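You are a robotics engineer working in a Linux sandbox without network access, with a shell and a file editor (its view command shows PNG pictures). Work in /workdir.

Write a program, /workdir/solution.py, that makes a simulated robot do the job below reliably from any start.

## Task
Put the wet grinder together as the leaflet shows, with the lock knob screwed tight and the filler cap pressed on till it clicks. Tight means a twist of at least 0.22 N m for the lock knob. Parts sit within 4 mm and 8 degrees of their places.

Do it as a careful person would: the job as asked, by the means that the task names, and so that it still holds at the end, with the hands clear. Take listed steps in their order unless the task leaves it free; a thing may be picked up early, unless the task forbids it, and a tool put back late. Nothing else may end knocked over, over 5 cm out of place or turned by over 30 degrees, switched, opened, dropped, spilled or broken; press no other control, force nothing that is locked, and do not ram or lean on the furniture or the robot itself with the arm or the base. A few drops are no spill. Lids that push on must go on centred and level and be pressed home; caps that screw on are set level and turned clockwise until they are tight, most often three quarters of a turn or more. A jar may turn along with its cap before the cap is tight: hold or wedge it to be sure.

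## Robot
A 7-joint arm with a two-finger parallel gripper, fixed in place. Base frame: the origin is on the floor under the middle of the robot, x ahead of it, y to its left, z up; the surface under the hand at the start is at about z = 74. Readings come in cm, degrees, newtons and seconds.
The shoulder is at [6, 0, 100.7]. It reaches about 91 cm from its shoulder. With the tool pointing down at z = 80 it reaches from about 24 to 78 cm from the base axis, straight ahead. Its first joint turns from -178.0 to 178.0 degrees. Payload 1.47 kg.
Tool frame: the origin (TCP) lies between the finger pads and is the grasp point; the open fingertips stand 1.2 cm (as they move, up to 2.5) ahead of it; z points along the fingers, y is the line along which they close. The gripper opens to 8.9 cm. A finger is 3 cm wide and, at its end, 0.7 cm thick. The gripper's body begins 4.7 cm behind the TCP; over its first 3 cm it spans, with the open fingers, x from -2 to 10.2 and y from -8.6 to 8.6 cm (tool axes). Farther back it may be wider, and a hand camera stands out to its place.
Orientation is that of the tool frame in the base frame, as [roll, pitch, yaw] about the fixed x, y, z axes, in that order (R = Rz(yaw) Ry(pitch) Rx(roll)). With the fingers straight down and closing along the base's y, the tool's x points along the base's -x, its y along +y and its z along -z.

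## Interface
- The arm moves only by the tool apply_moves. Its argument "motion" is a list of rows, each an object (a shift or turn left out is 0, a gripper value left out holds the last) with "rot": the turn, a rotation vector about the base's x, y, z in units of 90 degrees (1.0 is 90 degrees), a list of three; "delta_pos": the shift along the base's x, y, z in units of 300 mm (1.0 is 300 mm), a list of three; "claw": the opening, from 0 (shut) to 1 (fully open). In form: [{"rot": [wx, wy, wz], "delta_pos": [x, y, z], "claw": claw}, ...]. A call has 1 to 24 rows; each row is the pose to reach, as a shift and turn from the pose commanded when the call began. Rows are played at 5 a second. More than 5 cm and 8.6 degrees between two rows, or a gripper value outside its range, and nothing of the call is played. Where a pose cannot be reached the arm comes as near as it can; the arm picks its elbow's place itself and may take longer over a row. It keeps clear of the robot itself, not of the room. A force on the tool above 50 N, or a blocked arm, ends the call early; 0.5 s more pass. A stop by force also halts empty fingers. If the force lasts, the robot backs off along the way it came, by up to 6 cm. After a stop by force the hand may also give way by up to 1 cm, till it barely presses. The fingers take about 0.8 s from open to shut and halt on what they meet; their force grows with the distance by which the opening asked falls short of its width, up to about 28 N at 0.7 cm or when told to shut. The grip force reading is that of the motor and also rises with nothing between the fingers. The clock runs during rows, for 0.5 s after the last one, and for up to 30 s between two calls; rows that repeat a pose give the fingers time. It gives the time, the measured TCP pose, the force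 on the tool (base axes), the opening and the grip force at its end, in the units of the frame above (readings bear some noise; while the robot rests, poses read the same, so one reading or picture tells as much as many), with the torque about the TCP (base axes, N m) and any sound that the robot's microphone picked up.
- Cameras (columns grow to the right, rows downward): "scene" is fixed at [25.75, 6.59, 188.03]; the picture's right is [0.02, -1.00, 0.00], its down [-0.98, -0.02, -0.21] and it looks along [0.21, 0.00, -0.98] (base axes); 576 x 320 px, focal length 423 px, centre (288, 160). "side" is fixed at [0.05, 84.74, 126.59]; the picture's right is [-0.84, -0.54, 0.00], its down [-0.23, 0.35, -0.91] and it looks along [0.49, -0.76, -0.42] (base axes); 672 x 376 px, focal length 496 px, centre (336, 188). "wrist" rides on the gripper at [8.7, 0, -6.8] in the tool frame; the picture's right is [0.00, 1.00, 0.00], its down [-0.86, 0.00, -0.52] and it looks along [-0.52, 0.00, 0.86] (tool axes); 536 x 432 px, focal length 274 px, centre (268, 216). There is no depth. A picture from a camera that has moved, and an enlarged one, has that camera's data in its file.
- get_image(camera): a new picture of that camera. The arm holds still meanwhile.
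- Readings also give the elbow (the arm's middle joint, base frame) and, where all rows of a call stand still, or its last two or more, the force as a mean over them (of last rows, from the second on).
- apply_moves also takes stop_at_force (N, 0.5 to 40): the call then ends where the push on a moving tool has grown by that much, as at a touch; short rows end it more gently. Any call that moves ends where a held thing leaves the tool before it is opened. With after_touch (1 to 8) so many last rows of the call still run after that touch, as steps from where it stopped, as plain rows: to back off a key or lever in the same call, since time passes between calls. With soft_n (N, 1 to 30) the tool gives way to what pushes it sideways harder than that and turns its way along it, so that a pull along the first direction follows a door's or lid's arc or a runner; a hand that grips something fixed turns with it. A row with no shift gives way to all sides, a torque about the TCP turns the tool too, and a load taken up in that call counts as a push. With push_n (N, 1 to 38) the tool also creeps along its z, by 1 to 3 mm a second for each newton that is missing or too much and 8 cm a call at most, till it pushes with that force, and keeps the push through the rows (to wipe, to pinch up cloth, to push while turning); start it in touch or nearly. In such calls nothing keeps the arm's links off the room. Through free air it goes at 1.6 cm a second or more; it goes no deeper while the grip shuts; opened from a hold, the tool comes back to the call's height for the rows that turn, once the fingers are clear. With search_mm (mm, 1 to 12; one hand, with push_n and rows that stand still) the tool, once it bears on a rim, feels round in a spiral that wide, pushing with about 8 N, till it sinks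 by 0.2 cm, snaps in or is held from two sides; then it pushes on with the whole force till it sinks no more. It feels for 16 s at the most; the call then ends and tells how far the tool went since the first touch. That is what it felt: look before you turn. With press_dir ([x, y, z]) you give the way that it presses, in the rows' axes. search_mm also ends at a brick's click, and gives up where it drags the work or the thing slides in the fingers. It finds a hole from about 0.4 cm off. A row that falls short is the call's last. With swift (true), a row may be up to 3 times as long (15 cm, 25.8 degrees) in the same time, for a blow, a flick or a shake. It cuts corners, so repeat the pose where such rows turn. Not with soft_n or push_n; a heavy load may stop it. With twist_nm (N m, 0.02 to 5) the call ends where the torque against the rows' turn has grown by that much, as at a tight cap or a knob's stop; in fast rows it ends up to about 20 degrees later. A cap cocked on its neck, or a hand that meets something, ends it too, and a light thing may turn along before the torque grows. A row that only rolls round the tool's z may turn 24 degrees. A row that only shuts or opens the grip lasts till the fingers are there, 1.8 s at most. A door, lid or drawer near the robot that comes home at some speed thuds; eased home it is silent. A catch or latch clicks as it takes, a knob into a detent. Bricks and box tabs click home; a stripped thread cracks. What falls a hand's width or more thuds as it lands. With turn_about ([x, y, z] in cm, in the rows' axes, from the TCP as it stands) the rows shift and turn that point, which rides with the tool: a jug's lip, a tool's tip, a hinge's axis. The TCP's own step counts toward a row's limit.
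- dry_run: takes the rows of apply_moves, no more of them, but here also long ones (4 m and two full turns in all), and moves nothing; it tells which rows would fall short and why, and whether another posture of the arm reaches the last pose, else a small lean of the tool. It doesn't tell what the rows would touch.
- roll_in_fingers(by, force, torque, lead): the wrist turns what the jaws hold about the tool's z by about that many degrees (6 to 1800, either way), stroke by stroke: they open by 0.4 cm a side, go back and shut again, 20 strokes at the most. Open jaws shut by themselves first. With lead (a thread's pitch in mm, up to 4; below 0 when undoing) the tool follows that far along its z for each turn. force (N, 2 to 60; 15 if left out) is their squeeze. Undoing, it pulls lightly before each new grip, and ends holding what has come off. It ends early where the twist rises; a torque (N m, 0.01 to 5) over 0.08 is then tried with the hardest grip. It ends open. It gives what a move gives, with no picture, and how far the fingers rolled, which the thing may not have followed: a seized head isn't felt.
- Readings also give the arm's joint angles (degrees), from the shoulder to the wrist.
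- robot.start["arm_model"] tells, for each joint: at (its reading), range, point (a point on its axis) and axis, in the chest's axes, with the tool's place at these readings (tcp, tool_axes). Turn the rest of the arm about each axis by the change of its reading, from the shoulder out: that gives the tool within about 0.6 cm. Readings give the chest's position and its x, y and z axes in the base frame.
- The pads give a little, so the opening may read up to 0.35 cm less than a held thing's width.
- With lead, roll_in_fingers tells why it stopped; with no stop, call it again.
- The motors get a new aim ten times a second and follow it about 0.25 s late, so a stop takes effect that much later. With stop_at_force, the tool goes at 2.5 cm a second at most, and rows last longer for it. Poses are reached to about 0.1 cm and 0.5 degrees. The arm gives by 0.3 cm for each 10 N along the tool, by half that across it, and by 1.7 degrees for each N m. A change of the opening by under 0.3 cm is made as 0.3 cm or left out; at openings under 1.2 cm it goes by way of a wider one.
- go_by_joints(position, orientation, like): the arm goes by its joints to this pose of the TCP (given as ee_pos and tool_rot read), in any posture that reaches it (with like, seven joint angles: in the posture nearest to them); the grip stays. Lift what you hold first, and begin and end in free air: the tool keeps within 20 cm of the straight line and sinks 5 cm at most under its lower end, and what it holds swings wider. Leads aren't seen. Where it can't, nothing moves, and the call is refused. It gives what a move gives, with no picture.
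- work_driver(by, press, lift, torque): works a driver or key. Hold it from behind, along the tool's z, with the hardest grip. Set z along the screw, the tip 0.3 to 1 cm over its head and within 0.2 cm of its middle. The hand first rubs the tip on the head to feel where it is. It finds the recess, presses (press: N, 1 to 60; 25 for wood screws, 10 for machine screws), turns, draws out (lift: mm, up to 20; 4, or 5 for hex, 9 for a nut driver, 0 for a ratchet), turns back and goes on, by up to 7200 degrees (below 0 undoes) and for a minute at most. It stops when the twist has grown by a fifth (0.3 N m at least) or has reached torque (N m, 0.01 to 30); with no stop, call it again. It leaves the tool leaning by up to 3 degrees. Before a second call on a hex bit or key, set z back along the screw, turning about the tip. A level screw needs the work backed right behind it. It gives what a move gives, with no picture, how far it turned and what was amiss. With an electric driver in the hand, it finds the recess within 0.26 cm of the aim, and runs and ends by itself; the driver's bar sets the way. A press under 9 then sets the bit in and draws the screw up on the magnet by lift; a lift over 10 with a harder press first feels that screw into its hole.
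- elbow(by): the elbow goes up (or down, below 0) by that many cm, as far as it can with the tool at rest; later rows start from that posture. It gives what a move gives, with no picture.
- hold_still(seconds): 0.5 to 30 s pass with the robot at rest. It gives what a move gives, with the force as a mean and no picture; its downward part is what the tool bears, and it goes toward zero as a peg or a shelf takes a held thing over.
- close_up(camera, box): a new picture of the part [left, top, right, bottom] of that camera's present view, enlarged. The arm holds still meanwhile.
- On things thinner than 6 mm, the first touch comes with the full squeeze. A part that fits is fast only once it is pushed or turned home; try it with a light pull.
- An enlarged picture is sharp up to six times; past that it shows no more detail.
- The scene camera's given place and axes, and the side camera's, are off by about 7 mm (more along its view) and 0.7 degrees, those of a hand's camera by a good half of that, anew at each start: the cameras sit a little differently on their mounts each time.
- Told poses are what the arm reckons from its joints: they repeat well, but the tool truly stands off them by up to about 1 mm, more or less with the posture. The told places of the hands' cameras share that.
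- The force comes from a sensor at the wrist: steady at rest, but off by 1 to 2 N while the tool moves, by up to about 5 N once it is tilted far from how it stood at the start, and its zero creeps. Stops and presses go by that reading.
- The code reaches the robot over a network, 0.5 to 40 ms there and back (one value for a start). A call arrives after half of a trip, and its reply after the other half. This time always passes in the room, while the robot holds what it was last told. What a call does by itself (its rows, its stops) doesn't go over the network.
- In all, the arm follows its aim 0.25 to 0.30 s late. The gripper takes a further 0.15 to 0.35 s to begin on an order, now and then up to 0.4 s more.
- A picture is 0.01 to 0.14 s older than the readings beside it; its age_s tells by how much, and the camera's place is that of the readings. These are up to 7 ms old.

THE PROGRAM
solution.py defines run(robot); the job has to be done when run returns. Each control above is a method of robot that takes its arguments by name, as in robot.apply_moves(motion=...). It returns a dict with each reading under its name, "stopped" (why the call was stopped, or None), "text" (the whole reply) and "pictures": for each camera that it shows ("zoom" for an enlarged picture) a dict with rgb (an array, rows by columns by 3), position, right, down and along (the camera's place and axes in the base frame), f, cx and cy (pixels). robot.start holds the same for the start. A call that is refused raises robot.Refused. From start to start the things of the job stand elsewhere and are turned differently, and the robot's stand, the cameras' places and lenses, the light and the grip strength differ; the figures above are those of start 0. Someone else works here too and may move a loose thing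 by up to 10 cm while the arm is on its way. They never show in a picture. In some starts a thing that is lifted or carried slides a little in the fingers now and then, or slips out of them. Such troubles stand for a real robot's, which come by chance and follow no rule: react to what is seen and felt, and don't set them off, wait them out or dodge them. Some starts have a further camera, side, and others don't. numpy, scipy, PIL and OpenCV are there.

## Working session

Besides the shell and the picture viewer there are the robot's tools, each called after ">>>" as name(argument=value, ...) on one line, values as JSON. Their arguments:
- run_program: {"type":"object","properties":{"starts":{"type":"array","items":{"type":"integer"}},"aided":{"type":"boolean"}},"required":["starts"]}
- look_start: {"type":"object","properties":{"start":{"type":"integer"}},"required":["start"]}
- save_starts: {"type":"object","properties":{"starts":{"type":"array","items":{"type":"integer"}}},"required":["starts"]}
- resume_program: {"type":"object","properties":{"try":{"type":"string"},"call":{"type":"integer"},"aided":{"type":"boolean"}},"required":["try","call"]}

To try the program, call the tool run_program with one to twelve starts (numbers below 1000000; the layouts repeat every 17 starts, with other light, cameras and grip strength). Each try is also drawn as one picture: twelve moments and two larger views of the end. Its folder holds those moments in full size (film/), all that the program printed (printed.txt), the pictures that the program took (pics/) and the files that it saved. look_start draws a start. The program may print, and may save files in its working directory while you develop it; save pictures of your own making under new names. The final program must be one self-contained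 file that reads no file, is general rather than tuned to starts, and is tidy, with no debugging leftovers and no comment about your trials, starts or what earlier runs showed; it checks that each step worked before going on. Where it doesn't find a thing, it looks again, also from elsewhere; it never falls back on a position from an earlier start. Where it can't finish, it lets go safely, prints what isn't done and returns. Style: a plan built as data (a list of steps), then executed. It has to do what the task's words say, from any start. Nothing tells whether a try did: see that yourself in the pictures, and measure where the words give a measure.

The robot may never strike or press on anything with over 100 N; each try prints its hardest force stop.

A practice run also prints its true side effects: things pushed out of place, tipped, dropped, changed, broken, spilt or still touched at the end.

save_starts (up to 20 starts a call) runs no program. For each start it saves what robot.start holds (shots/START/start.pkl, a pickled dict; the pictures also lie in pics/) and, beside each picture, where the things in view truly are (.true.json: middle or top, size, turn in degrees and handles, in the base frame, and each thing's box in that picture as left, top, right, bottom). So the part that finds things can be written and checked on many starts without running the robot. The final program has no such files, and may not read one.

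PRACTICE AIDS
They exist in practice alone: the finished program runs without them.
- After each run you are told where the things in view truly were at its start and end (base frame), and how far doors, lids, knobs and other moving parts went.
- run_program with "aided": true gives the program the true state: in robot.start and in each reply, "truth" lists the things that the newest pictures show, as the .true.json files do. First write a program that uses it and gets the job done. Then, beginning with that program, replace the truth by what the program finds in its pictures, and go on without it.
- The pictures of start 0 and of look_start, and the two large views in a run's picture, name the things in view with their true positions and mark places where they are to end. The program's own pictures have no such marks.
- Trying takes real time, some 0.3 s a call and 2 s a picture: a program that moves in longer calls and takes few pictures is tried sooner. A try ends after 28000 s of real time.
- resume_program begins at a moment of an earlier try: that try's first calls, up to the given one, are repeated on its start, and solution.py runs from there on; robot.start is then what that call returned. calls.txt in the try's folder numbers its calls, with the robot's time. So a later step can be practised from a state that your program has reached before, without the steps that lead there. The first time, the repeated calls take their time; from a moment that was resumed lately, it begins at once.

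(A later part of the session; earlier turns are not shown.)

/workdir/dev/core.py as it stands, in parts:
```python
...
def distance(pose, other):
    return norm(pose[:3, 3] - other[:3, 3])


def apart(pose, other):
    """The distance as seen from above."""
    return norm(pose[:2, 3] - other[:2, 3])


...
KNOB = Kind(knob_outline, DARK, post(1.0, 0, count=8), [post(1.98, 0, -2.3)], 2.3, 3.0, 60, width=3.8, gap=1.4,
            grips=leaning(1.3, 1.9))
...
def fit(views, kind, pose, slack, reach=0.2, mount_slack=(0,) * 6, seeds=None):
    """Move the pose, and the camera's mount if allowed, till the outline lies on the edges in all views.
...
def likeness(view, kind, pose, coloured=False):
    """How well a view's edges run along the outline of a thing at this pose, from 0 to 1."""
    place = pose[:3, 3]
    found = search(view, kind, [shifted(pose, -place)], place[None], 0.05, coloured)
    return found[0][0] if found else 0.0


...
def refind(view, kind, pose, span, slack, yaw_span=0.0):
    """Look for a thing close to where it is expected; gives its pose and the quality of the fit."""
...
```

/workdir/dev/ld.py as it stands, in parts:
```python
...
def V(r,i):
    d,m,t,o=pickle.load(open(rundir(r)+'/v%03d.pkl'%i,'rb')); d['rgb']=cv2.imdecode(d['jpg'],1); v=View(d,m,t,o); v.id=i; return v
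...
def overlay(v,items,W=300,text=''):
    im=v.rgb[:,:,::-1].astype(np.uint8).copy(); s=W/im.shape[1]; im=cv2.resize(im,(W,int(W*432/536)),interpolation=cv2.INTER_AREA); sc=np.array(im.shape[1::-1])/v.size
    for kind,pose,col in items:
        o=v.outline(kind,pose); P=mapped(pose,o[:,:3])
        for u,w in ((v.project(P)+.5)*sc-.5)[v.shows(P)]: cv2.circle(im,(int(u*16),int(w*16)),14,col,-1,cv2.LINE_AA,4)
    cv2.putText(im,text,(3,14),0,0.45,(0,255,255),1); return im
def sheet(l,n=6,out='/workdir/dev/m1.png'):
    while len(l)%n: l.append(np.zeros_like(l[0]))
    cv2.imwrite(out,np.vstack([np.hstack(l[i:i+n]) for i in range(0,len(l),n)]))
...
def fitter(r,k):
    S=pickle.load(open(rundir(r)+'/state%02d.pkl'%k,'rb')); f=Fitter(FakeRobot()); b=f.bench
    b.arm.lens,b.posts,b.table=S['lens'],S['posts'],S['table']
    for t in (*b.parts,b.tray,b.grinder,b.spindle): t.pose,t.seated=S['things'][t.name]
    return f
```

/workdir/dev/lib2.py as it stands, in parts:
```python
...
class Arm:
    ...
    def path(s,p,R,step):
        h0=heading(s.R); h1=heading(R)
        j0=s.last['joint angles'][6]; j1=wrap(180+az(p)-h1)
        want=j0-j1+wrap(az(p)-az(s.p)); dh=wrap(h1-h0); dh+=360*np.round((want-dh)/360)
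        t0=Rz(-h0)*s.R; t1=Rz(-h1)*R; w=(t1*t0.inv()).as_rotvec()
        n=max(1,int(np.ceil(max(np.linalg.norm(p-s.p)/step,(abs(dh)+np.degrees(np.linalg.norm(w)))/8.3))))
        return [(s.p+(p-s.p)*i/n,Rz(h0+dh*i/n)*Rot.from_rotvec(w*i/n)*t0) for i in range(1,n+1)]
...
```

View /workdir/dev/m1.png

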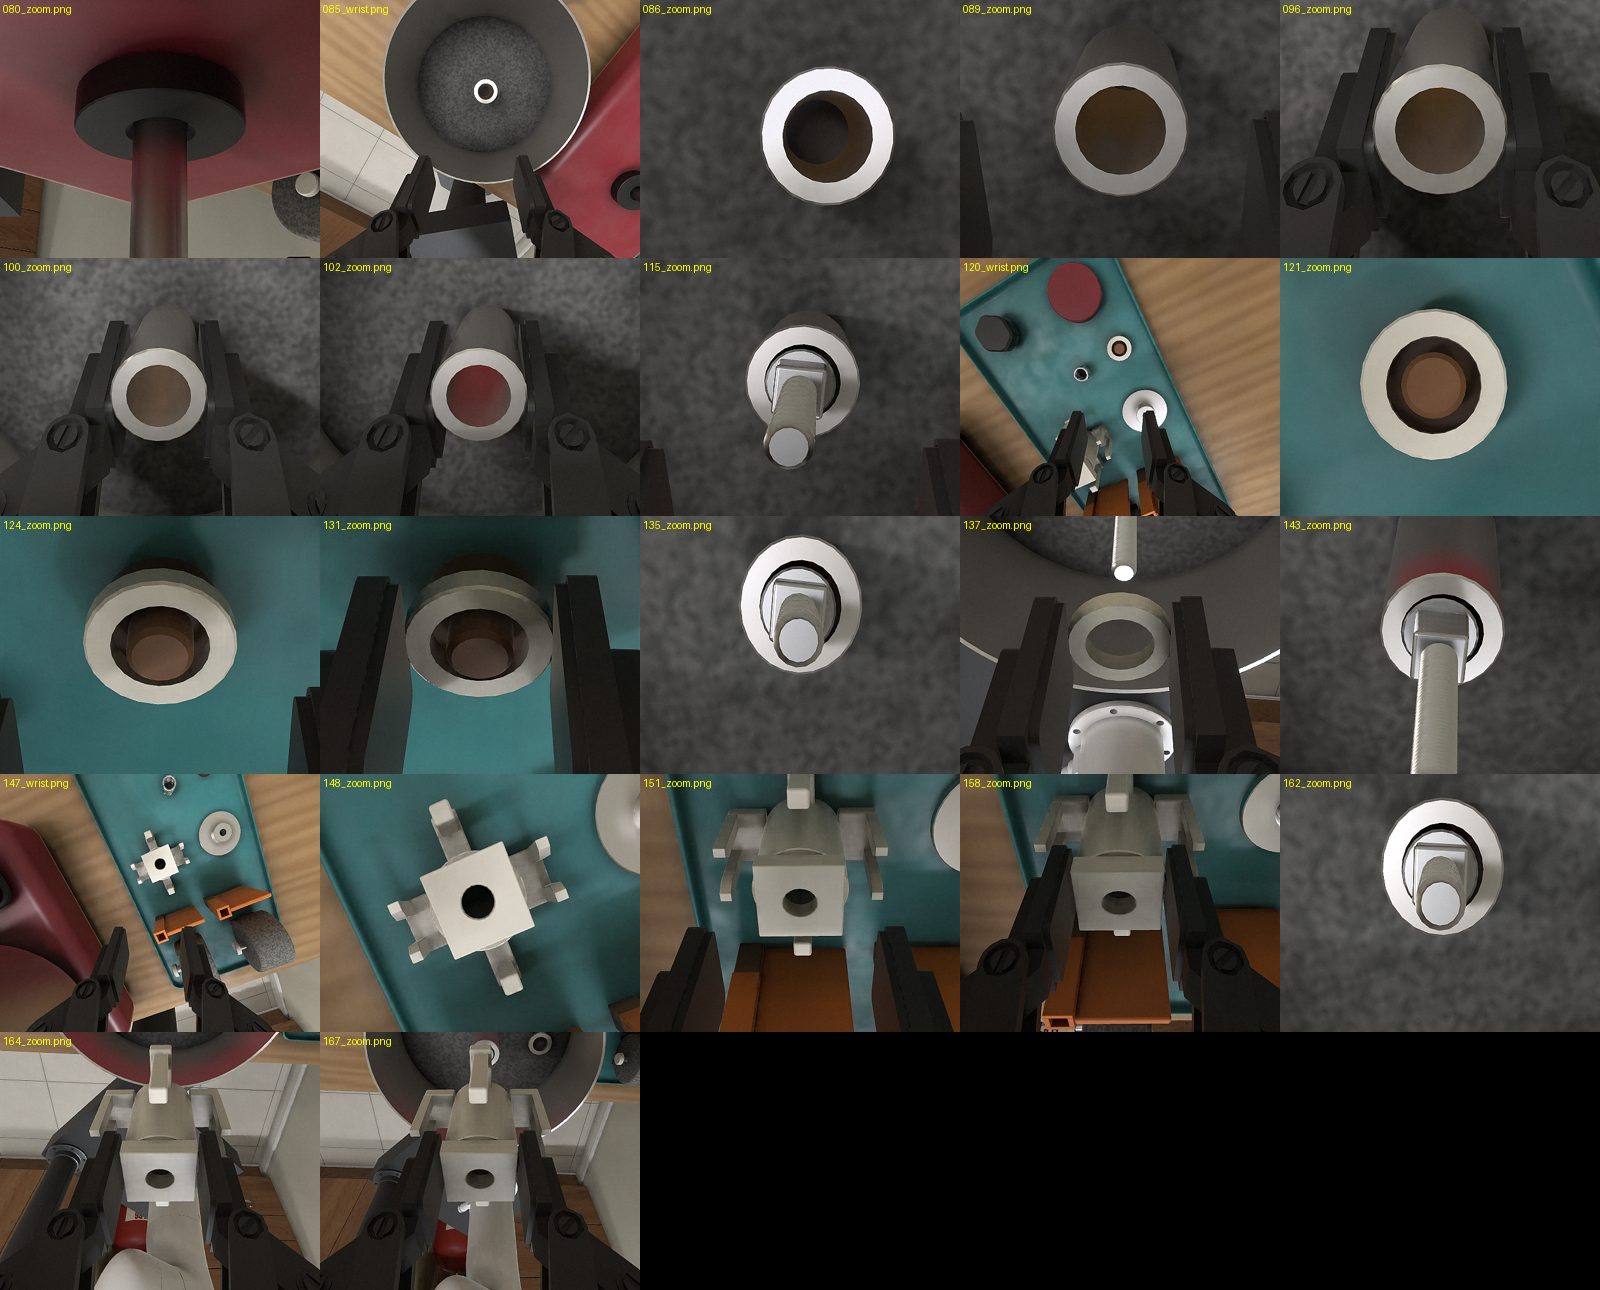

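```bash
cd /workdir/dev; cat src/b_shapes.py
```

```text
# ---------------------------------------------------------------- shapes
# An outline is an array of points with their tangents, as seen from an eye in the thing's frame.

def arc(radius, z, count=36, span=(0, 360), lobes=0.0):
    a = np.radians(span[0] + (span[1] - span[0]) * (np.arange(count) + 0.5) / count)
    outward, along = np.c_[np.cos(a), np.sin(a), 0 * a], np.c_[-np.sin(a), np.cos(a), 0 * a]
    r = (radius + lobes * np.cos(6 * a))[:, None]
    return np.c_[r * outward + z * UP, r * along - 6 * lobes * np.sin(6 * a)[:, None] * outward]


def stroke(start, end, count=5, inset=0.15):
    start, run = np.array(start, float), np.subtract(end, start)
    share = np.linspace(inset, 1 - inset, count)[:, None]
    return np.c_[start + share * run, np.tile(run, (count, 1))]


def rectangle(half_x, half_y, z, middle=(0, 0), count=5, inset=0.18):
    corners = [(middle[0] + i * half_x, middle[1] + j * half_y, z)
               for i, j in ((1, 1), (-1, 1), (-1, -1), (1, -1))]
    return np.vstack([stroke(corners[k - 1], corners[k], count, inset) for k in range(4)])


def near_side(radius, eye, share=1.0):
    """The span of angles of an upright cylinder that an eye sees."""
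    half = share * np.degrees(np.arccos(min(1.0, radius / max(norm(eye[:2]), 1e-6))))
    return angle_of(eye) - half, angle_of(eye) + half


def flanks(radius, top, bottom, eye, count=3, foot=0):
    """The sides of an upright cylinder, and the near arc of its foot, where the eye sees them."""
    if norm(eye[:2]) < radius + 0.15 * abs(eye[2]):
        return np.zeros((0, 6))
    span = near_side(radius, eye)
    sides = [stroke(radius * direction(a) + top * UP, radius * direction(a) + bottom * UP, count)
             for a in span]
    return np.vstack(sides + [arc(radius, bottom, foot, span)] if foot else sides)


def ring_outline(eye):
    return np.vstack([arc(2.66, 0), arc(1.11, 0, 18), flanks(2.67, 0, -1.2, eye, 2, 10)])


def drum_outline(eye):
    return np.vstack([arc(1.327, 0, 24), arc(0.908, 0, 24), arc(10.1, 2.4, 24)])


def washer_outline(eye):
    return np.vstack([arc(1.373, 0), arc(0.889, 0, 24)])


def holder_outline(eye):
    pegs = [rectangle(0.387, 0.387, -1.347, (x, 0), 2, 0.3) for x in (-3.6, 3.6)]
    prongs = [rectangle(0.2, 0.244, -1.9, (x, y), 1, 0.5) for x in (-1.094, 1.094) for y in (-3.25, 3.25)]
    return np.vstack([rectangle(1.636, 1.636, 0, count=7), arc(0.642, 0, 10), *pegs, *prongs])


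def barrel(radius, low, high, eye, count):
    """The silhouette of an upright cylinder, and the whole rim of an end that is well in view."""
    left, right = near_side(radius, eye)
    edges = [stroke(radius * direction(a) + low * UP, radius * direction(a) + high * UP, int(2.5 * (high - low)) + 1)
             for a in (left, right)]
    for end, beyond in ((low, low - eye[2]), (high, eye[2] - high)):
        if beyond > 0:
            edges.append(arc(radius - 0.06, end, count, (right, left + 360)))
        if not 0 < beyond < 0.3 * norm(eye[:2]):
            edges.append(arc(radius - 0.07, end, count, near_side(radius, eye, 0.85)))
    return edges


def stone_outline(eye):
    """The axle lies along x, with the button toward -x."""
    eye = eye[[1, 2, 0]]
    edges = barrel(3.8, -2.0, 2.0, eye, 16)
    if eye[2] < 0.38 * norm(eye[:2]) - 3.3:
        edges += barrel(0.9, -3.55, -3.0, eye, 8)
    return np.vstack(edges)[:, [2, 0, 1, 5, 3, 4]]


def flat_stone_outline(eye):
    """A stone that lies with its button up; the origin is the middle of the upper face."""
    return np.vstack([arc(3.74, 0), arc(0.87, 1.53, 14), flanks(3.8, -0.2, -3.95, eye, 3, 10)])


def wiper_outline(eye):
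    """The origin is the top of the sleeve; the blade lies along x."""
    edges = [stroke((0.8, y, -0.1), (5.6, y, -0.1), 8) for y in (-0.233, 0.233)]
    edges += [rectangle(0.74, 0.74, 0, count=4), rectangle(0.469, 0.469, 0, count=3),
              stroke((5.58, -0.15, -0.1), (5.58, 0.15, -0.1), 6)]
    if eye[0] < -4:
        edges += [stroke((-0.74, -0.74, -4.3), (-0.74, 0.74, -4.3), 10)]
    if eye[0] > 7:
        edges += [stroke((5.58, y, -0.1), (5.58, y, -6.6), 5) for y in (-0.233, 0.233)]
        edges += [stroke((5.58, -0.15, z), (5.58, 0.15, z), 4) for z in (-0.1, -6.6)]
    return np.vstack(edges)


def plate_outline(eye):
    return np.vstack([arc(2.841, -1.189), arc(1.141, 0, 24), arc(0.449, 0, 18)])


def spring_outline(eye):
    """From above, both sides of the top turn; from the side, only the silhouette, as all turns look alike."""
    def wire(turn, side):
        across = np.cross(turn[:, 3:], eye - turn[:, :3])
        return np.c_[turn[:, :3] + side * 0.14 * across / norm(across, axis=1, keepdims=True), turn[:, 3:]]
    sides, (left, right) = flanks(0.86, -0.3, -1.6, eye, 5), near_side(0.86, eye)
    if not len(sides):
        return np.vstack([wire(arc(0.72, -0.24, 24), side) for side in (1, -1)])
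    return np.vstack([sides, wire(arc(0.72, -0.24, 14, (right, left + 360)), 1),
                      wire(arc(0.72, -1.6, 12, (left, right)), 1)])


def knob_outline(eye):
    return np.vstack([arc(1.9, -0.17, 42, lobes=0.075), arc(1.71, 0, 36, lobes=0.065),
                      flanks(1.9, -0.3, -2.2, eye, 2, 10)])


def lid_outline(eye):
    return np.vstack([arc(2.5, 0), arc(2.187, 0), arc(10.6, -7.0, 24)])


def cap_outline(eye):
    return np.vstack([arc(2.8, -0.1, 48), flanks(2.81, -0.2, -1.4, eye, 2, 14)])


def tray_outline(eye):
    return rectangle(20.92, 9.92, 1.2, count=14, inset=0.1)


def grinder_outline(eye):
    """The origin is on the table under the spindle; the motor lies toward x."""
    sides = [stroke((-9.5, y, z), (19, y, z), 16, 0) for y in (-11.03, 11.03) for z in [6.7 if eye[1] / y < 1 else 1]]
    return np.vstack([*sides, stroke((-10.9, -11, 6.7), (-10.9, 11, 6.7), 12), arc(0.85, 17, 10),
                      stroke((20.2, -8, 13), (20.2, 8, 13), 10), stroke((12.3, -8, 7.4), (12.3, 8, 7.4), 12)])


def stud_outline(eye):
    """The origin is the tip of the spindle."""
    return np.vstack([arc(0.3, 0, 24), flanks(0.4, -0.3, -2.5, eye, 5)])


def post(radius, top, bottom=None, count=24):
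    ends = (top,) if bottom is None else (top, bottom)
    return np.vstack([arc(radius, z, count)[:, :3] for z in ends])


def block(xs, ys, zs, spacing=1.0):
    """Points on the faces of a box."""
    axes = [np.linspace(a, b, int(abs(b - a) / spacing) + 2) for a, b in (xs, ys, zs)]
    points = np.stack(np.meshgrid(*axes), -1).reshape(-1, 3)
    return points[((points == points.min(0)) | (points == points.max(0))).any(1)]


def wall(inner, outer, top, bottom, count=36):
    rims = np.stack([arc(r, z, count)[:, :3] for r in (inner, outer) for z in (top, bottom)], 1)
    return [np.vstack([rims[k - 1], rims[k]]) for k in range(count)]


def hue_between(low, high, least_saturation):
    return lambda hue, saturation, value: ((hue - low) % 360 < (high - low) % 360) & (saturation > least_saturation)


def neutral(low, high, most_saturation=0.42):
    """Greys, with the value given relative to the picture's median."""
    return lambda hue, saturation, value: (saturation < most_saturation) & (value > low) & (value < high)


@dataclass(frozen=True)
class Grip:
    """The fingertips reach depth below the origin, which lies offset toward the camera on the pads."""
    depth: float
    pitch: float = 0.0
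    offset: float = 0.0
    heading: float = 0.0
    roll: float = 0.0


@dataclass(frozen=True, eq=False)
class Kind:
    outline: Callable
    colour: Callable
    face: np.ndarray            # points that show the colour
    solids: list                # convex point sets that enclose it
    height: float               # of the origin above what it stands on
    size: float                 # the radius of a close picture
    period: float = 0.0         # it looks the same after this turn; 0 if it is round
    width: float = 0.0          # between the fingers
    gap: float = 1.2            # the fingers open by this much more
    grips: tuple = ()
    step: float = 0.2           # of the grid on which it is sought
    twins: tuple = ()           # poses, in its own frame, that are easily mistaken for it
    perch: float = 0.0          # it stands this much lower when it is off its peg
    tilt: float = 0.0           # it may lie askew by about this much
    clutter: float = 0.0        # things on it hide patches of its colour of this radius
    least: float = 0.2          # the merit below which a match is taken for chance
    swings: bool = False        # its weight hangs beside the grip
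    berth: float = 2.0          # the clearance with which it is carried

    @property
    def slack(self):
        """How far off its pose may be where it stands."""
        return 0.5, 0.5, 0.3, self.tilt, self.tilt, 4

    def tool(self, grip):
        """The pose of the tool in the part's frame."""
        tips = frame(roll=grip.roll) @ hand(-grip.depth * UP, grip.heading, grip.pitch)
        return tips @ frame((-grip.offset, 0, -fingertip(self.width)))

    def alike(self):
        """The turns that leave it looking the same."""
        return [frame(yaw=a) for a in np.arange(0, 360, self.period or 6)]


def leaning(depth, low_corner):
    """Upright and leaning grips whose lowest finger corner stays above the depth low_corner."""
    grips = [Grip(depth)]
    for pitch in (-10, -20, -30, 15):
        dip = 0.75 * np.sin(np.radians(abs(pitch)))
        grips.append(Grip(min(depth, low_corner - dip), pitch, 0.8 * np.sign(pitch)))
    return tuple(grips)


RED, ORANGE, TEAL = hue_between(335, 14, 0.35), hue_between(8, 35, 0.62), hue_between(150, 205, 0.3)
DARK, GREY, PALE = neutral(0.0, 1.0), neutral(0.25, 1.8, 0.35), neutral(0.85, 9.0)

RING = Kind(ring_outline, DARK, post(1.9, 0, count=8), [post(2.7, 0, -1.2)], 1.2, 3.6, width=5.3, gap=0.7,
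            grips=(Grip(0.8, 39, 1.15),))
DRUM = Kind(drum_outline, PALE, post(1.12, 0, count=8),
            [post(1.1, 0), post(9.8, -6.5), *wall(10.0, 10.25, 2.4, -8.4), *(post(r, -8.4) for r in (2, 4.5, 7))],
            8.4, 2.6, width=2.7, gap=1.5, grips=(Grip(4.14, -27, -0.08),), step=0.25, least=0.38)
WASHER = Kind(washer_outline, PALE, post(1.13, 0, count=8), [post(1.38, 0, -0.5)], 1.3, 2.3, width=2.77,
              grips=leaning(0.6, 0.9) + (Grip(0.38),), perch=0.8, least=0.3)
HOLDER = Kind(holder_outline, PALE, post(1.15, 0, count=8),
              [block((-1.64, 1.64), (-1.64, 1.64), (0, -5.9)), post(1.92, -0.9),
               block((-4, 4), (-0.45, 0.45), (-1.35, -5.9)), block((-1.35, 1.35), (-3.5, 3.5), (-1.9, -5.9))],
              5.9, 4.8, 180, width=3.84, gap=0.9, grips=(Grip(1.6),))
STONE = Kind(stone_outline, GREY, np.vstack([arc(3.8, end, 6, (30, 150)) for end in (-1.6, 0, 1.6)])[:, [2, 0, 1]],
             [post(3.8, 2.1, -2.2)[:, [2, 0, 1]], post(0.9, -2.2, -3.55, 8)[:, [2, 0, 1]]], 3.85, 5.4, 360,
             width=7.58, gap=0.6, step=0.3, twins=(frame(yaw=180),), least=0.14, swings=True,
             grips=tuple(Grip(*way, roll) for way in ((0.8, 0, -0.8, 0), (0.6, 0, 0.8, 180)) for roll in (-6, 6)))
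FLAT_STONE = Kind(flat_stone_outline, GREY, post(2.5, 0, count=8), [post(3.8, 0, -4.3), post(0.9, 1.55)], 4.9, 5.4,
                  width=7.58, grips=leaning(2.5, 2.9) + (Grip(1.4),), step=0.3, perch=0.6, tilt=6.0, least=0.25,
                  swings=True)
WIPER = Kind(wiper_outline, ORANGE, post(0.62, 0, count=8),
             [block((-0.74, 0.74), (-0.74, 0.74), (0, -4.3)), block((0.7, 5.6), (-0.25, 0.25), (0, -6.6))],
             6.6, 6.0, 360, width=1.48, gap=1.1, step=0.15, swings=True, berth=4.0,
             twins=tuple(frame(yaw=a) for a in (90, 180, 270)),
             grips=(Grip(2.3, 0, 0.6, 0), Grip(2.3, 0, -0.6, 180), Grip(2.0, -15, 0.4, 0), Grip(2.0, -15, -0.6, 180)))
PLATE = Kind(plate_outline, PALE, post(2.0, -1.19, count=8), [post(1.15, 0), post(2.85, -1.19, -1.7)], 1.7, 3.8,
             width=2.33, grips=leaning(0.95, 1.0))
SPRING = Kind(spring_outline, neutral(0.5, 9.0), post(0.75, -0.1, count=8), [post(0.9, 0, -1.8)], 1.8, 2.2,
              width=1.8, gap=0.9, grips=leaning(1.3, 1.55) + (Grip(0.75),), step=0.12)
KNOB = Kind(knob_outline, DARK, post(1.0, 0, count=8), [post(1.98, 0, -2.3)], 2.3, 3.0, 60, width=3.8, gap=1.4,
            grips=leaning(1.3, 1.9))
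LID = Kind(lid_outline, neutral(0.9, 9.0, 0.5), post(2.35, 0, count=8),
           [post(2.5, 0), post(5.5, -1.5), post(8.0, -2.5), post(10.75, -4.0, -7.8, 48)], 7.8, 3.8, width=5.04,
           grips=leaning(1.1, 1.35), step=0.25, least=0.25)
CAP = Kind(cap_outline, RED, post(1.8, 0, count=8), [post(2.82, 0, -1.4)], 1.4, 3.8, width=5.62,
           grips=leaning(1.0, 1.22))
TRAY = Kind(tray_outline, TEAL, post(7.0, 0.4, count=12),
            [block((-21, 21), (y, y * 0.94), (0, 1.3), 50) for y in (-10, 10)]
            + [block((x, x * 0.97), (-10, 10), (0, 1.3), 50) for x in (-21, 21)], 0.0, 24.0, 180, step=0.8,
            clutter=2.0)
GRINDER = Kind(grinder_outline, RED, block((-8, 18), (-8, 8), (7.4, 7.4), 9),
               [block((-11.2, 21), (-11.2, 11.2), (0, 7.4), 50), block((12, 20.8), (-8.8, 8.8), (0, 15), 50),
                post(0.85, 18.3), post(0.4, 23.3)], 0.0, 24.0, 360, step=0.8, twins=(frame((9.8, 0, 0), 180),))
STUD = Kind(stud_outline, PALE, post(0.12, 0, count=4), [], 23.3, 2.0, step=0.06)

TRAY_FLOOR = block((-21, 21), (-10, 10), (0, 0.4), 50)
WIPER_POST = block((-0.8, 0.8), (-0.8, 0.8), (0, 5.4))
# The leaflet leans behind the tray; the hand keeps out of this wedge, given in the tray's frame.
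LEAFLET = [block((21 + z / 1.9, 48), (-34, 24), (0, z + 2), 99) for z in range(0, 28, 2)]
```

```bash
cd /workdir/dev; cat src/c_vision.py
```

```text
# ---------------------------------------------------------------- seeing

def camera_of(picture):
    axes = np.array([picture['right'], picture['down'], picture['along']], float).T
    return rigid(picture['position'], Rotation.from_matrix(axes))


class View:
    """A picture with the pose of its camera and, for the wrist camera, of the fingers."""

    def __init__(self, picture, camera, tool=None, opening=0.0):
        self.rgb = picture['rgb'].astype(np.float32)
        self.smooth = cv2.GaussianBlur(self.rgb, (0, 0), 1.0)
        self.size = np.array(self.rgb.shape[1::-1])
        self.focal, self.middle = picture['f'], np.array([picture['cx'], picture['cy']]) - 0.5
        self.camera, self.tool, self.opening = camera, tool, opening

    def project(self, points, camera=None):
        local = mapped(inv(self.camera if camera is None else camera), points)
        return self.middle + self.focal * local[..., :2] / np.maximum(local[..., 2:], 0.1)

    def scale(self, point):
        """Pixels per cm at a point."""
        return self.focal / max(mapped(inv(self.camera), point)[2], 1.0)

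    def inside(self, pixels):
        return ((pixels > 3) & (pixels < self.size - 4)).all(-1)

    def shows(self, points):
        """Which points lie in the picture and are not behind a finger."""
        shown = self.inside(self.project(points))
        if self.tool is not None:
            eye, points = (mapped(inv(self.tool), p) for p in (self.camera[:3, 3], points))
            for x in (1.55, 0.5, -0.5, -1.55):
                share = (eye[0] - x) / np.maximum(eye[0] - points[:, 0], 1e-6)
                crossing = eye + share[:, None] * (points - eye)
                beside, behind = abs(crossing[:, 1]) - self.opening / 2, fingertip(self.opening) - crossing[:, 2]
                shown &= ~((share < 1) & (behind > 0) & (beside > 0.08) & (beside < np.maximum(1.4, behind - 1.5)))
        return shown

    def outline(self, kind, pose):
        return kind.outline(mapped(inv(pose), self.camera[:3, 3]))

    def trace(self, points, tangents):
        """Pixels of points on an outline, and the unit normals there."""
        pixels = self.project(points)
        along = self.project(points + 1e-3 * tangents) - pixels
        along /= norm(along, axis=-1, keepdims=True) + 1e-12
        return pixels, along[..., ::-1] * (-1, 1)

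    def sample(self, image, pixels):
        column, row = np.moveaxis(np.clip(np.rint(pixels), 0, self.size - 1).astype(int), -1, 0)
        return image[row, column] * self.inside(pixels)

    def mask(self, colour, spread):
        hue, saturation, value = cv2.split(cv2.cvtColor(self.smooth / 255, cv2.COLOR_RGB2HSV))
        mask = colour(hue, saturation, value / np.median(value)).astype(np.uint8)
        return cv2.dilate(mask, np.ones((2 * int(spread + 0.5) + 1,) * 2, np.uint8))

    def edge_field(self, blur):
        """Each pixel's edge normal at twice its angle, as a complex number that nears 1 at strong edges."""
        image = cv2.GaussianBlur(self.rgb, (0, 0), blur)
        slope = cv2.Sobel(image, cv2.CV_32F, 1, 0) + 1j * cv2.Sobel(image, cv2.CV_32F, 0, 1)
        field = (slope ** 2).sum(2) * (blur * 2.5 / 8) ** 2
        contrast = np.sqrt(abs(field)) + 1e-6
        return field / contrast / (contrast + 25.0)

    def match(self, kind, pose, reach):
        """The outline's points in view, the edges found near them, their normals, and which were found."""
        outline = self.outline(kind, pose)
        outline = outline[self.shows(mapped(pose, outline[:, :3]))]
        pixels, normals = self.trace(mapped(pose, outline[:, :3]), outline[:, 3:] @ pose[:3, :3].T)
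        if not len(pixels):
            return outline[:, :3], pixels, normals, np.zeros(0, bool)
        span = max(reach * self.scale(pose[:3, 3]), 1.5)
        offsets = np.arange(-span - 1.5, span + 1.6, 0.5)
        probes = pixels[:, None] + offsets[:, None] * normals[:, None]
        along = (normals[:, ::-1] * (1, -1))[:, None]
        profile = np.mean([cv2.remap(self.smooth, (probes + k * along).astype(np.float32), None, cv2.INTER_LINEAR,
                                     borderMode=cv2.BORDER_REPLICATE) for k in (-3, -1.5, 0, 1.5, 3)], 0)
        slope = norm(profile[:, 2:] - profile[:, :-2], axis=2)
        before, here, after, offsets = slope[:, :-2], slope[:, 1:-1], slope[:, 2:], offsets[2:-2]
        merit = ((here >= after) & (here > before)) * here * np.exp(-(offsets / span) ** 2)
        best = np.arange(len(merit)), merit.argmax(1)
        offset = offsets[best[1]] + 0.25 * (before - after)[best] / np.minimum((before - 2 * here + after)[best], -1e-6)
        return outline[:, :3], pixels + offset[:, None] * normals, normals, merit[best] > 2.0


def search(view, kind, turns, places, step, coloured=False, count=1):
    """The (score, pose) pairs, among these turns and places, where the kind's outline best meets edges."""
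    def colour_share(turn, places):
        if not coloured:
            return np.ones(len(places))
        return view.sample(mask, view.project(places[:, None] + mapped(turn, kind.face))).mean(1)

    places = places[view.shows(places)]
    if not len(places):
        return []
    middle = np.median(places, 0)
    blur, spread = view.scale(middle) * (0.5 * step + np.array([0, kind.clutter]))
    field, mask = view.edge_field(max(blur, 0.7)), coloured and view.mask(kind.colour, spread)
    places = places[colour_share(turns[0], places) > 0.55]
    scores, found = np.zeros((len(turns), len(places))), []
    tiles = np.rint((places - middle)[:, :2] / max(8.0, kind.size)) @ (1, 1000)
    for tile, (row, turn) in product(np.unique(tiles), enumerate(turns)):
        near = places[tiles == tile]
        outline = view.outline(kind, shifted(turn, near.mean(0)))
        pixels, normals = view.trace(near[:, None] + mapped(turn, outline[:, :3]), mapped(turn, outline[:, 3:]))
        agreement = (view.sample(field, pixels) * (normals[..., 0] - 1j * normals[..., 1]) ** 2).real.sum(1)
        shown = np.maximum(view.inside(pixels).sum(1), 0.7 * len(outline))
        scores[row, tiles == tile] = agreement / shown * colour_share(turn, near) ** 2
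    while len(found) < count and scores.max(initial=0) > 0:
        turn, place = np.unravel_index(scores.argmax(), scores.shape)
        found.append((scores[turn, place], shifted(turns[turn], places[place])))
        scores[:, norm(places - places[place], axis=1) < 0.6 * kind.size] = 0
    return found


def fit(views, kind, pose, slack, reach=0.2, mount_slack=(0,) * 6, seeds=None):
    """Move the pose, and the camera's mount if allowed, till the outline lies on the edges in all views.

    The slacks tell how far each of three shifts and three turns is expected to be off; seeds tell where
    each view alone shows the thing.  Gives the pose, the share of the outline that met an edge in the
    worst view, and the change of the mount.
    """
    slack = np.r_[slack, mount_slack].astype(float)
    basis, change = np.diag(slack)[slack > 0], np.zeros((slack > 0).sum())

    def state(change):
        return pose @ nudge((change @ basis)[:6]), nudge((change @ basis)[6:])

    def misses(change):
        thing, mount = state(change)
        return [((view.project(mapped(thing, points), view.camera @ mount) - edges) * normals).sum(1)
                / view.scale(thing[:3, 3]) for view, (points, edges, normals, _) in zip(views, matches)]

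    for span in (reach, 0.6 * reach, max(0.35 * reach, 0.05), max(0.2 * reach, 0.04)):
        thing, mount = state(change)
        seeds = seeds or [view.camera @ inv(view.camera @ mount) @ thing for view in views]
        matches, seeds = [view.match(kind, seed, span) for view, seed in zip(views, seeds)], None
        found = np.concatenate([match[3] for match in matches])
        for _ in range(3):
            miss = np.concatenate(misses(change))
            slope = np.array([np.concatenate(misses(change + 1e-3 * e)) - miss for e in np.eye(len(change))]) / 1e-3
            weight = found / (1 + (3 * miss / span) ** 2) / 0.05 ** 2
            change -= np.linalg.solve(slope * weight @ slope.T + np.eye(len(change)), slope @ (weight * miss) + change)
    thing, mount = state(change)
    shares = [((abs(miss) < max(0.035, 1 / view.scale(thing[:3, 3]))) & match[3]).sum() / max(len(miss), 20)
              for view, match, miss in zip(views, matches, misses(change))]
    return thing, min(shares), mount


def likeness(view, kind, pose, coloured=False):
    """How well a view's edges run along the outline of a thing at this pose, from 0 to 1."""
    place = pose[:3, 3]
    found = search(view, kind, [shifted(pose, -place)], place[None], 0.05, coloured)
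    return found[0][0] if found else 0.0


def grid(middle, span, step):
    """A level square of points."""
    ticks = np.arange(-int(span / step), int(span / step) + 1) * step
    return middle + np.stack(np.meshgrid(ticks, ticks, 0), -1).reshape(-1, 3)


def refind(view, kind, pose, span, slack, yaw_span=0.0):
    """Look for a thing close to where it is expected; gives its pose and the quality of the fit."""
    step = max(span / 12, 0.06)
    turn = shifted(pose, -pose[:3, 3])
    turns = [frame(yaw=a) @ turn for a in (np.arange(-yaw_span, yaw_span + 1, 3.0) if kind.period else [0])]
    for _, start in search(view, kind, turns, grid(pose[:3, 3], span, step), step):
        return fit([view], kind, start, slack, 1.5 * step + 0.05)[:2]
    return pose, 0.0
```

```bash
cd /workdir/dev; cat ld.py; cat t30.py | head -20; ls ../runs | sed 's/_.*//' | uniq -c | tail -n 22 | tr '\n' ' '; ls ../runs/057_start*/v001.pkl ../runs/052_start*/v001.pkl | wc -l; sed -n '/^STEP 2 /,/^STEP 3 /p' ../runs/057_start110/log.txt | cut -c1-170 | tail -n 32; df -h /workdir | tail -1
```

```text
import sys,glob,pickle,os
sys.path.insert(0,'/workdir/dev')
from core import *
import core
np.set_printoptions(precision=2, suppress=True, linewidth=220)
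def rundir(r):
    a,_,b=str(r).partition(':'); return glob.glob('/workdir/runs/%03d_start%s'%(int(a),b or '*'))[0]
def V(r,i):
    d,m,t,o=pickle.load(open(rundir(r)+'/v%03d.pkl'%i,'rb')); d['rgb']=cv2.imdecode(d['jpg'],1); v=View(d,m,t,o); v.id=i; return v
def fits(r):
    f=open(rundir(r)+'/fits.pkl','rb'); L=[]
    while True:
        try: L.append(pickle.load(f))
        except EOFError: return L
def overlay(v,items,W=300,text=''):
    im=v.rgb[:,:,::-1].astype(np.uint8).copy(); s=W/im.shape[1]; im=cv2.resize(im,(W,int(W*432/536)),interpolation=cv2.INTER_AREA); sc=np.array(im.shape[1::-1])/v.size
    for kind,pose,col in items:
        o=v.outline(kind,pose); P=mapped(pose,o[:,:3])
        for u,w in ((v.project(P)+.5)*sc-.5)[v.shows(P)]: cv2.circle(im,(int(u*16),int(w*16)),14,col,-1,cv2.LINE_AA,4)
    cv2.putText(im,text,(3,14),0,0.45,(0,255,255),1); return im
def sheet(l,n=6,out='/workdir/dev/m1.png'):
    while len(l)%n: l.append(np.zeros_like(l[0]))
    cv2.imwrite(out,np.vstack([np.hstack(l[i:i+n]) for i in range(0,len(l),n)]))
def show(p): return '%s y%.1f t%.1f'%(p[:3,3],yaw_of(p),np.degrees(np.arccos(min(1,abs(p[2,2])))))
class FakeRobot:
    def __init__(s,start=0): s.start=pickle.load(open('/workdir/shots/%d/start.pkl'%start,'rb'))
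def fitter(r,k):
    S=pickle.load(open(rundir(r)+'/state%02d.pkl'%k,'rb')); f=Fitter(FakeRobot()); b=f.bench
    b.arm.lens,b.posts,b.table=S['lens'],S['posts'],S['table']
    for t in (*b.parts,b.tray,b.grinder,b.spindle): t.pose,t.seated=S['things'][t.name]
    return f
from ld import *
import time
rng=np.random.default_rng(1)
seen=set()
for d in sorted(glob.glob('/workdir/runs/05[357]_*'))[::-1]:
    r='%d:%s'%(int(d.split('/')[-1][:3]),d.split('start')[-1]); lay=int(r.split(':')[1])%17
    if lay in seen or not os.path.exists(d+'/state06.pkl'): continue
    seen.add(lay)
    f0=fitter(r,1); f=fitter(r,6); b=f.bench; drum=f0.things['drum']
    b.vacated=lifted(drum.pose,b.table-drum.place[2]); step=PLAN[7]; part=f.next_part(step); p0=part.pose.copy(); out=[]
    for k in range(6):
        part.kind=FLAT_STONE; part.pose=frame((*(mapped(p0,(rng.uniform(-1,4),rng.uniform(-1.5,1.5),0))[:2]),78.8),0,rng.normal()*4,rng.normal()*4)
        b.choose_clearing(part); out.append('%.1f/%.1f'%(f.choose(LAY_ASIDE,part)[0],f.choose(STAND_UP,part)[0]))
    part.pose=b.clearing.pose@frame(4*UP); t=time.time(); c,turn,grip,seat=f.choose(STAND_UP,part); t=time.time()-t
    tool=FLAT_STONE.tool(grip); a=part.pose@turn@tool; e=b.clearing.pose@seat@tool
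    b.load,b.held=part,inv(tool); b.arm.state=dict(b.arm.state); la=lifted(a,2.5); b.arm.state.update(ee_pos=la[:3,3],tool_rot=Rotation.from_matrix(la[:3,:3]).as_euler('xyz',degrees=True),width=7.58)
    try: rt=' '.join('%.0f'%p[2,3] for p in b.route(lifted(e,2.5)))
    except Trouble as x: rt=str(x)
    b.load=None; P=b.clearing.pose@seat; part.kind,part.pose=STONE,frame(mapped(P,-2.0*UP),angle_of(-P[:3,2]))
    print(r,' '.join(out),'| up %.1f p%d wt %.0f %.0f (%.1fs) route'%(c,grip.pitch,wrist_turn(a),wrist_turn(e),t),rt,'| then %.1f'%f.choose(step,part)[0],b.clearing.place[:2].round())
      1 047      12 048      12 049      12 050      12 051      12 052      12 053       1 054      12 055       2 056      12 057      12 058       3 059       1 060       1 061       1 062       6 063       4 064       1 065       1 066       2 067      12 068 24
   217.9 apply 4  [63.6, 26.91, 79.24] [179.8, -0.3, 29.6] F [0.0, -0.2, -0.1] M [0.03, 0.0, 0.0] w 3.93 0.1 J [-40  36 -24] 
   218.8 apply 2  [63.63, 26.93, 78.76] [179.8, -0.3, 29.6] F [0.0, -0.1, -0.1] M [0.02, -0.02, 0.0] w 3.93 0.1 J [-40  36 -24] 
   219.8 apply 2  [63.61, 26.92, 78.45] [179.8, -0.3, 29.6] F [0.1, 0.0, -0.1] M [0.0, 0.01, 0.0] w 3.93 0.1 J [-40  36 -24] 
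   220.9 apply 3 {'stop_at_force': 5} [63.58, 26.93, 77.69] [179.8, -0.3, 29.6] F [0.2, -0.1, 0.0] M [0.01, 0.01, 0.0] w 3.93 0.0 J [-39  36 -24] 
   222.4 apply 2  [63.59, 26.93, 77.69] [-179.8, 0.1, 29.6] F [0.2, -0.1, 0.0] M [0.02, 0.02, 0.0] w 2.68 23.4 J [-39  36 -24] mean force: [0.17, -0.14, -0.12]
   fit WASHER [33] [63.6  26.94 75.59] y-150.4 t1.0 d [-0.01 -0.02 -0.  ] q0.92
  HELD nylon washer pick [0.03 0.   2.09] seen-held (array([-0.02,  0.01,  0.  ]), array([0.42, 0.73, 0.  ]))
> lift nylon washer calls 76 views 33
   224.5 apply 8  [63.56, 26.92, 80.22] [-179.8, 0.0, 29.6] F [0.1, 0.2, -0.4] M [-0.03, 0.03, -0.01] w 2.68 22.9 J [-42  36 -24] 
> sight spindle calls 77 views 33
   226.1 apply 5  [63.52, 26.88, 89.2] [-179.8, 0.1, 29.6] F [0.4, 0.0, -0.3] M [-0.01, 0.05, 0.0] w 2.68 23.4 J [-44  31 -21] 
   230.4 apply 19  [25.63, 31.36, 104.16] [179.8, -0.1, 60.0] F [0.2, 0.1, -0.4] M [-0.02, 0.02, 0.0] w 2.68 22.4 J [-33 -15  12] 
   fit STUD [34] [29.37 37.4  97.28] y48.1 t0.0 d [ 0.01 -0.03 -0.  ] q1.00
   232.0 apply 5  [29.32, 37.41, 102.36] [179.9, -0.1, 59.9] F [0.1, 0.0, -0.3] M [0.0, 0.0, 0.01] w 2.68 23.5 J [-39  -6   4] 
> check_hold calls 80 views 34
   fit WASHER [35] [ 29.32  37.41 100.26] y-120.1 t1.3 d [-0.02 -0.01 -0.  ] q0.88
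   fit WASHER [35] [ 29.33  37.42 100.27] y-120.1 t1.0 d [-0.    0.    0.01] q0.82
   fit WASHER [35] [ 29.33  37.42 100.27] y-120.1 t1.0 d [-0.    0.    0.01] q0.82
   233.4 apply 4  [29.29, 37.36, 101.14] [179.8, -0.1, 59.9] F [0.3, -0.1, -0.3] M [0.02, 0.04, 0.01] w 2.68 22.9 J [-39  -6   4] 
   234.3 apply 2  [29.26, 37.34, 100.61] [179.8, 0.0, 59.9] F [0.4, 0.0, -0.2] M [0.01, 0.06, 0.01] w 2.68 23.5 J [-39  -6   3] 
   235.2 apply 2  [29.42, 37.39, 100.27] [179.8, -0.1, 59.9] F [0.2, 0.1, -0.2] M [-0.02, 0.03, 0.01] w 2.68 22.9 J [-39  -6   3] 
> lower nylon washer calls 83 views 35
   240.5 apply 24 {'stop_at_force': 4.0} [29.42, 37.4, 95.47] [179.8, -0.1, 59.9] F [0.4, 0.3, 0.0] M [-0.04, 0.07, 0.01] w 2.68 22.6 J [-40  -5   2] 
   243.4 apply 12 {'stop_at_force': 4.0} [29.42, 37.42, 93.6] [179.8, -0.1, 59.9] F [-0.1, -0.3, 0.3] M [0.01, 0.03, 0.01] w 2.68 22.7 J [-39  -4   1] stopped in row 12: 
> release nylon washer calls 85 views 35
   244.7 apply 2  [29.42, 37.42, 93.6] [179.8, -0.1, 59.9] F [0.1, -0.1, 0.0] M [0.01, 0.01, 0.01] w 4.0 0.1 J [-39  -4   1] mean force: [0.1, -0.09, -0.01]
   246.4 apply 6 {'stop_at_force': 8} [29.4, 37.4, 96.62] [179.9, -0.1, 59.9] F [0.1, -0.1, -0.4] M [0.01, 0.0, 0.0] w 4.0 0.1 J [-38  -5   2] 
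   247.7 apply 4  [29.41, 37.37, 98.97] [179.8, -0.1, 59.9] F [0.1, -0.1, -0.4] M [0.01, 0.01, 0.0] w 4.0 0.1 J [-37  -6   2] 
> sits nylon washer calls 88 views 35
   fit WASHER [36] [29.46 37.49 91.56] y-119.9 t0.1 d [0.03 0.03 0.07] q0.92
  SEEN True lk 0.61
STEP 3 place roller holder robot calls 124
/dev/vda        252G  9.0G   73G  11% /
```

```bash
cd /workdir/dev; cat core.py | head -5; cat > t31.py <<'E'
from ld import *
import re
rows={}
for d in sorted(glob.glob('/workdir/runs/05[2357]_*')):
    r='%d:%s'%(int(d.split('/')[-1][:3]),d.split('start')[-1])
    if not os.path.exists(d+'/state15.pkl'): continue
    txt=open(d+'/log.txt').read(); secs=re.split(r'\nSTEP \d+ ',txt)[1:]
    f=fitter(r,15); T=f.things
    def last_sits(k):
        m=re.findall(r'> sits .*?views (\d+)',secs[k]); return int(m[-1])+1 if m else None
    def sight(k):
        m=re.findall(r'> sight .*?views (\d+)',secs[k]); return int(m[0])+1 if m else None
    for k,name,prev in ((0,'drive ring',None),(1,'drum',0),(2,'nylon washer',1),(3,'roller holder',2),(9,'pressure plate',None),(10,'spring',9),(11,'lock knob',10),(14,'filler cap',13)):
        part=T[name]; kind=part.kind; P=fitter(r,k+1).things[name].pose if k<14 else part.pose
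        for tag,i in (('pos',last_sits(k)),('neg',sight(k)),('negp',last_sits(prev) if prev is not None else None)):
            if not i: continue
            v=V(r,i); pose,q=refind(v,kind,P,0.5,(0.1,0.1,0.4,1,1,4),30 if kind is KNOB else 6); lk=likeness(v,kind,pose)
            p2,q2,_=fit([v],kind,P,(0.03,0.03,0.4,0.3,0.3,4),0.35)
            rows.setdefault((name,tag),[]).append((q*lk,distance(pose,P),apart(pose,P),(pose-P)[2,3],(p2-P)[2,3],q2))
pickle.dump(rows,open('t31.pkl','wb'))
for k,a in rows.items():
    a=np.array(a); ok=(a[:,0]>0.17)&(a[:,1]<0.35)
    print('%-16s %-4s n%d pass %d'%(*k,len(a),ok.sum()),'merit',np.percentile(a[:,0],[0,50,100]),'dist',np.percentile(a[:,1],[0,50,95,100]),'dz2',np.percentile(a[:,4],[0,50,100]))
E
python t31.py
```

```text
"""Put the wet grinder together as its leaflet shows.

Every part is found with the wrist camera by fitting its outline, picked with a grip that is
checked against a height map of the table, lowered onto its seat under a force guard and
looked at again once it is released.  Lengths are in cm, angles in degrees; a pose is a 4x4 matrix.
drive ring       pos  n47 pass 47 merit [0.21 0.29 0.35] dist [0.04 0.08 0.17 0.2 ] dz2 [0.03 0.07 0.15]
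drive ring       neg  n47 pass 0 merit [0. 0. 0.] dist [0. 0. 0. 0.] dz2 [0. 0. 0.]
drum             pos  n47 pass 47 merit [0.42 0.54 0.77] dist [0.03 0.1  0.2  0.29] dz2 [-0.14  0.03  0.29]
drum             negp n47 pass 0 merit [0.   0.   0.06] dist [0.   0.   0.   0.09] dz2 [0.   0.   0.09]
nylon washer     pos  n47 pass 47 merit [0.21 0.56 0.64] dist [0.04 0.07 0.14 0.23] dz2 [-0.09  0.06  0.19]
nylon washer     neg  n47 pass 1 merit [0.53 0.63 0.71] dist [0.31 0.62 0.65 0.67] dz2 [-0.91 -0.72 -0.29]
nylon washer     negp n47 pass 3 merit [0.33 0.5  0.62] dist [0.28 0.52 0.58 0.63] dz2 [-0.88 -0.57 -0.28]
roller holder    pos  n47 pass 47 merit [0.44 0.5  0.56] dist [0.02 0.05 0.08 0.1 ] dz2 [-0.07 -0.01  0.09]
roller holder    neg  n47 pass 0 merit [0.   0.05 0.09] dist [0.   0.3  0.39 0.45] dz2 [-0.44  0.14  0.49]
roller holder    negp n47 pass 0 merit [0.01 0.04 0.09] dist [0.18 0.36 0.53 0.6 ] dz2 [-0.09  0.03  0.24]
pressure plate   pos  n47 pass 47 merit [0.4  0.5  0.56] dist [0.05 0.2  0.25 0.25] dz2 [-0.11  0.02  0.18]
pressure plate   neg  n47 pass 0 merit [0.   0.08 0.14] dist [0.   0.4  0.47 0.52] dz2 [0.   0.26 0.81]
spring           pos  n47 pass 44 merit [0.2  0.41 0.53] dist [0.03 0.15 0.37 0.53] dz2 [-0.07  0.14  0.31]
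spring           neg  n47 pass 0 merit [0.07 0.11 0.16] dist [0.03 0.16 0.46 0.52] dz2 [-0.07  0.28  0.78]
spring           negp n47 pass 0 merit [0.06 0.12 0.17] dist [0.43 0.49 0.54 0.6 ] dz2 [0.02 0.19 0.59]
lock knob        pos  n47 pass 33 merit [0.11 0.19 0.36] dist [0.02 0.09 0.12 0.14] dz2 [-0.16 -0.08  0.03]
lock knob        neg  n47 pass 0 merit [0.02 0.12 0.16] dist [0.19 0.32 0.44 0.46] dz2 [-0.75 -0.41  0.23]
lock knob        negp n47 pass 0 merit [0.   0.01 0.08] dist [0.3  0.48 0.68 0.71] dz2 [-0.07  0.21  0.46]
filler cap       pos  n47 pass 47 merit [0.53 0.67 0.74] dist [0.06 0.11 0.18 0.24] dz2 [0.03 0.11 0.5 ]
filler cap       neg  n47 pass 0 merit [0.03 0.05 0.09] dist [0.32 0.41 0.67 0.68] dz2 [-1.63 -1.31  0.05]
filler cap       negp n47 pass 0 merit [0.03 0.06 0.12] dist [0.29 0.38 0.64 0.7 ] dz2 [-1.16 -0.49  0.3 ]
```

```bash
cd /workdir/dev; cat > t32.py <<'E'
from ld import *
import re
rows={}; ims=[]
for d in sorted(glob.glob('/workdir/runs/05[2357]_*')):
    r='%d:%s'%(int(d.split('/')[-1][:3]),d.split('start')[-1])
    if not os.path.exists(d+'/state15.pkl'): continue
    txt=open(d+'/log.txt').read(); secs=re.split(r'\nSTEP \d+ ',txt)[1:]
    f=fitter(r,15); T=f.things
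    def last_sits(k,j=1):
        m=re.findall(r'> sits .*?views (\d+)',secs[k]); return int(m[-1])+j if m else None
    def second(k):
        m=re.findall(r'> sits .*?views (\d+)(.*?)SEEN',secs[k],re.S); return int(m[-1][0])+2 if m and m[-1][1].count(' fit ')>1 else None
    def sight(k):
        m=re.findall(r'> sight .*?views (\d+)',secs[k]); return int(m[0])+1 if m else None
    for k,name,prev in ((2,'nylon washer',1),(10,'spring',9),(11,'lock knob',10)):
        part=T[name]; kind=part.kind; P=fitter(r,k+1).things[name].pose
        for tag,i in (('pos',last_sits(k)),('pos2',sight(k+1) if k<11 else second(k)),('neg',sight(k)),('negp',last_sits(prev))):
            if not i: continue
            v=V(r,i); pose,q=refind(v,kind,P,0.5,(0.1,0.1,0.4,1,1,4),30 if kind is KNOB else 6); lk=likeness(v,kind,pose)
            rows.setdefault((name,tag),[]).append((q*lk,distance(pose,P),apart(pose,P),(pose-P)[2,3],q,lk,likeness(v,kind,pose,True)))
            if k>2 and r.startswith('57') and len(ims)<24: ims.append(overlay(v,[(kind,pose,(0,255,0))],260,'%s %.2f %.2f'%(tag,q,lk)))
sheet(ims,6)
for k,a in rows.items():
    a=np.array(a); ok=(a[:,0]>0.17)&(a[:,1]<0.35); pc=lambda c:np.percentile(a[:,c],[0,50,100])
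    print('%-13s %-4s n%d pass %d'%(*k,len(a),ok.sum()),'merit',pc(0),'xy',pc(2),'dz',pc(3),'q',pc(4),'lk',pc(5),'col',pc(6))
E
python t32.py
```

```text
nylon washer  pos  n47 pass 47 merit [0.21 0.56 0.64] xy [0.01 0.04 0.23] dz [-0.04  0.05  0.1 ] q [0.67 0.92 0.98] lk [0.31 0.61 0.65] col [0.31 0.61 0.65]
nylon washer  pos2 n47 pass 45 merit [0.   0.78 0.86] xy [0.   0.04 0.2 ] dz [0.   0.11 0.17] q [0.   0.95 1.  ] lk [0.   0.82 0.86] col [0.   0.82 0.86]
nylon washer  neg  n47 pass 1 merit [0.53 0.63 0.71] xy [0.03 0.09 0.12] dz [-0.66 -0.61 -0.3 ] q [0.73 0.85 0.93] lk [0.69 0.74 0.79] col [0.69 0.74 0.79]
nylon washer  negp n47 pass 3 merit [0.33 0.5  0.62] xy [0.01 0.09 0.13] dz [-0.62 -0.52 -0.28] q [0.6  0.78 0.92] lk [0.56 0.63 0.81] col [0.56 0.63 0.81]
spring        pos  n47 pass 44 merit [0.2  0.41 0.53] xy [0.03 0.11 0.53] dz [-0.09  0.04  0.19] q [0.56 0.83 0.97] lk [0.36 0.5  0.57] col [0.31 0.5  0.57]
spring        pos2 n47 pass 47 merit [0.33 0.47 0.55] xy [0.06 0.18 0.24] dz [-0.14 -0.03  0.1 ] q [0.67 0.79 0.94] lk [0.5  0.58 0.65] col [0.22 0.42 0.6 ]
spring        neg  n47 pass 0 merit [0.07 0.11 0.16] xy [0.01 0.16 0.51] dz [-0.11 -0.01  0.14] q [0.33 0.42 0.52] lk [0.22 0.27 0.31] col [0.22 0.27 0.31]
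spring        negp n47 pass 0 merit [0.06 0.12 0.17] xy [0.43 0.49 0.6 ] dz [-0.08 -0.02  0.06] q [0.36 0.47 0.56] lk [0.18 0.26 0.34] col [0.13 0.25 0.34]
lock knob     pos  n47 pass 33 merit [0.11 0.19 0.36] xy [0.   0.03 0.06] dz [-0.14 -0.08  0.02] q [0.51 0.71 0.9 ] lk [0.2  0.27 0.4 ] col [0.   0.26 0.4 ]
lock knob     neg  n47 pass 0 merit [0.02 0.12 0.16] xy [0.18 0.32 0.45] dz [-0.1   0.05  0.18] q [0.23 0.36 0.42] lk [0.09 0.33 0.38] col [0. 0. 0.]
lock knob     negp n47 pass 0 merit [0.   0.01 0.08] xy [0.3  0.48 0.71] dz [-0.06  0.01  0.15] q [0.17 0.26 0.53] lk [0.   0.05 0.16] col [0.   0.   0.06]
lock knob     pos2 n15 pass 15 merit [0.55 0.67 0.73] xy [0.01 0.02 0.04] dz [-0.17 -0.13 -0.08] q [0.94 0.99 1.  ] lk [0.56 0.69 0.73] col [0. 0. 0.]
```

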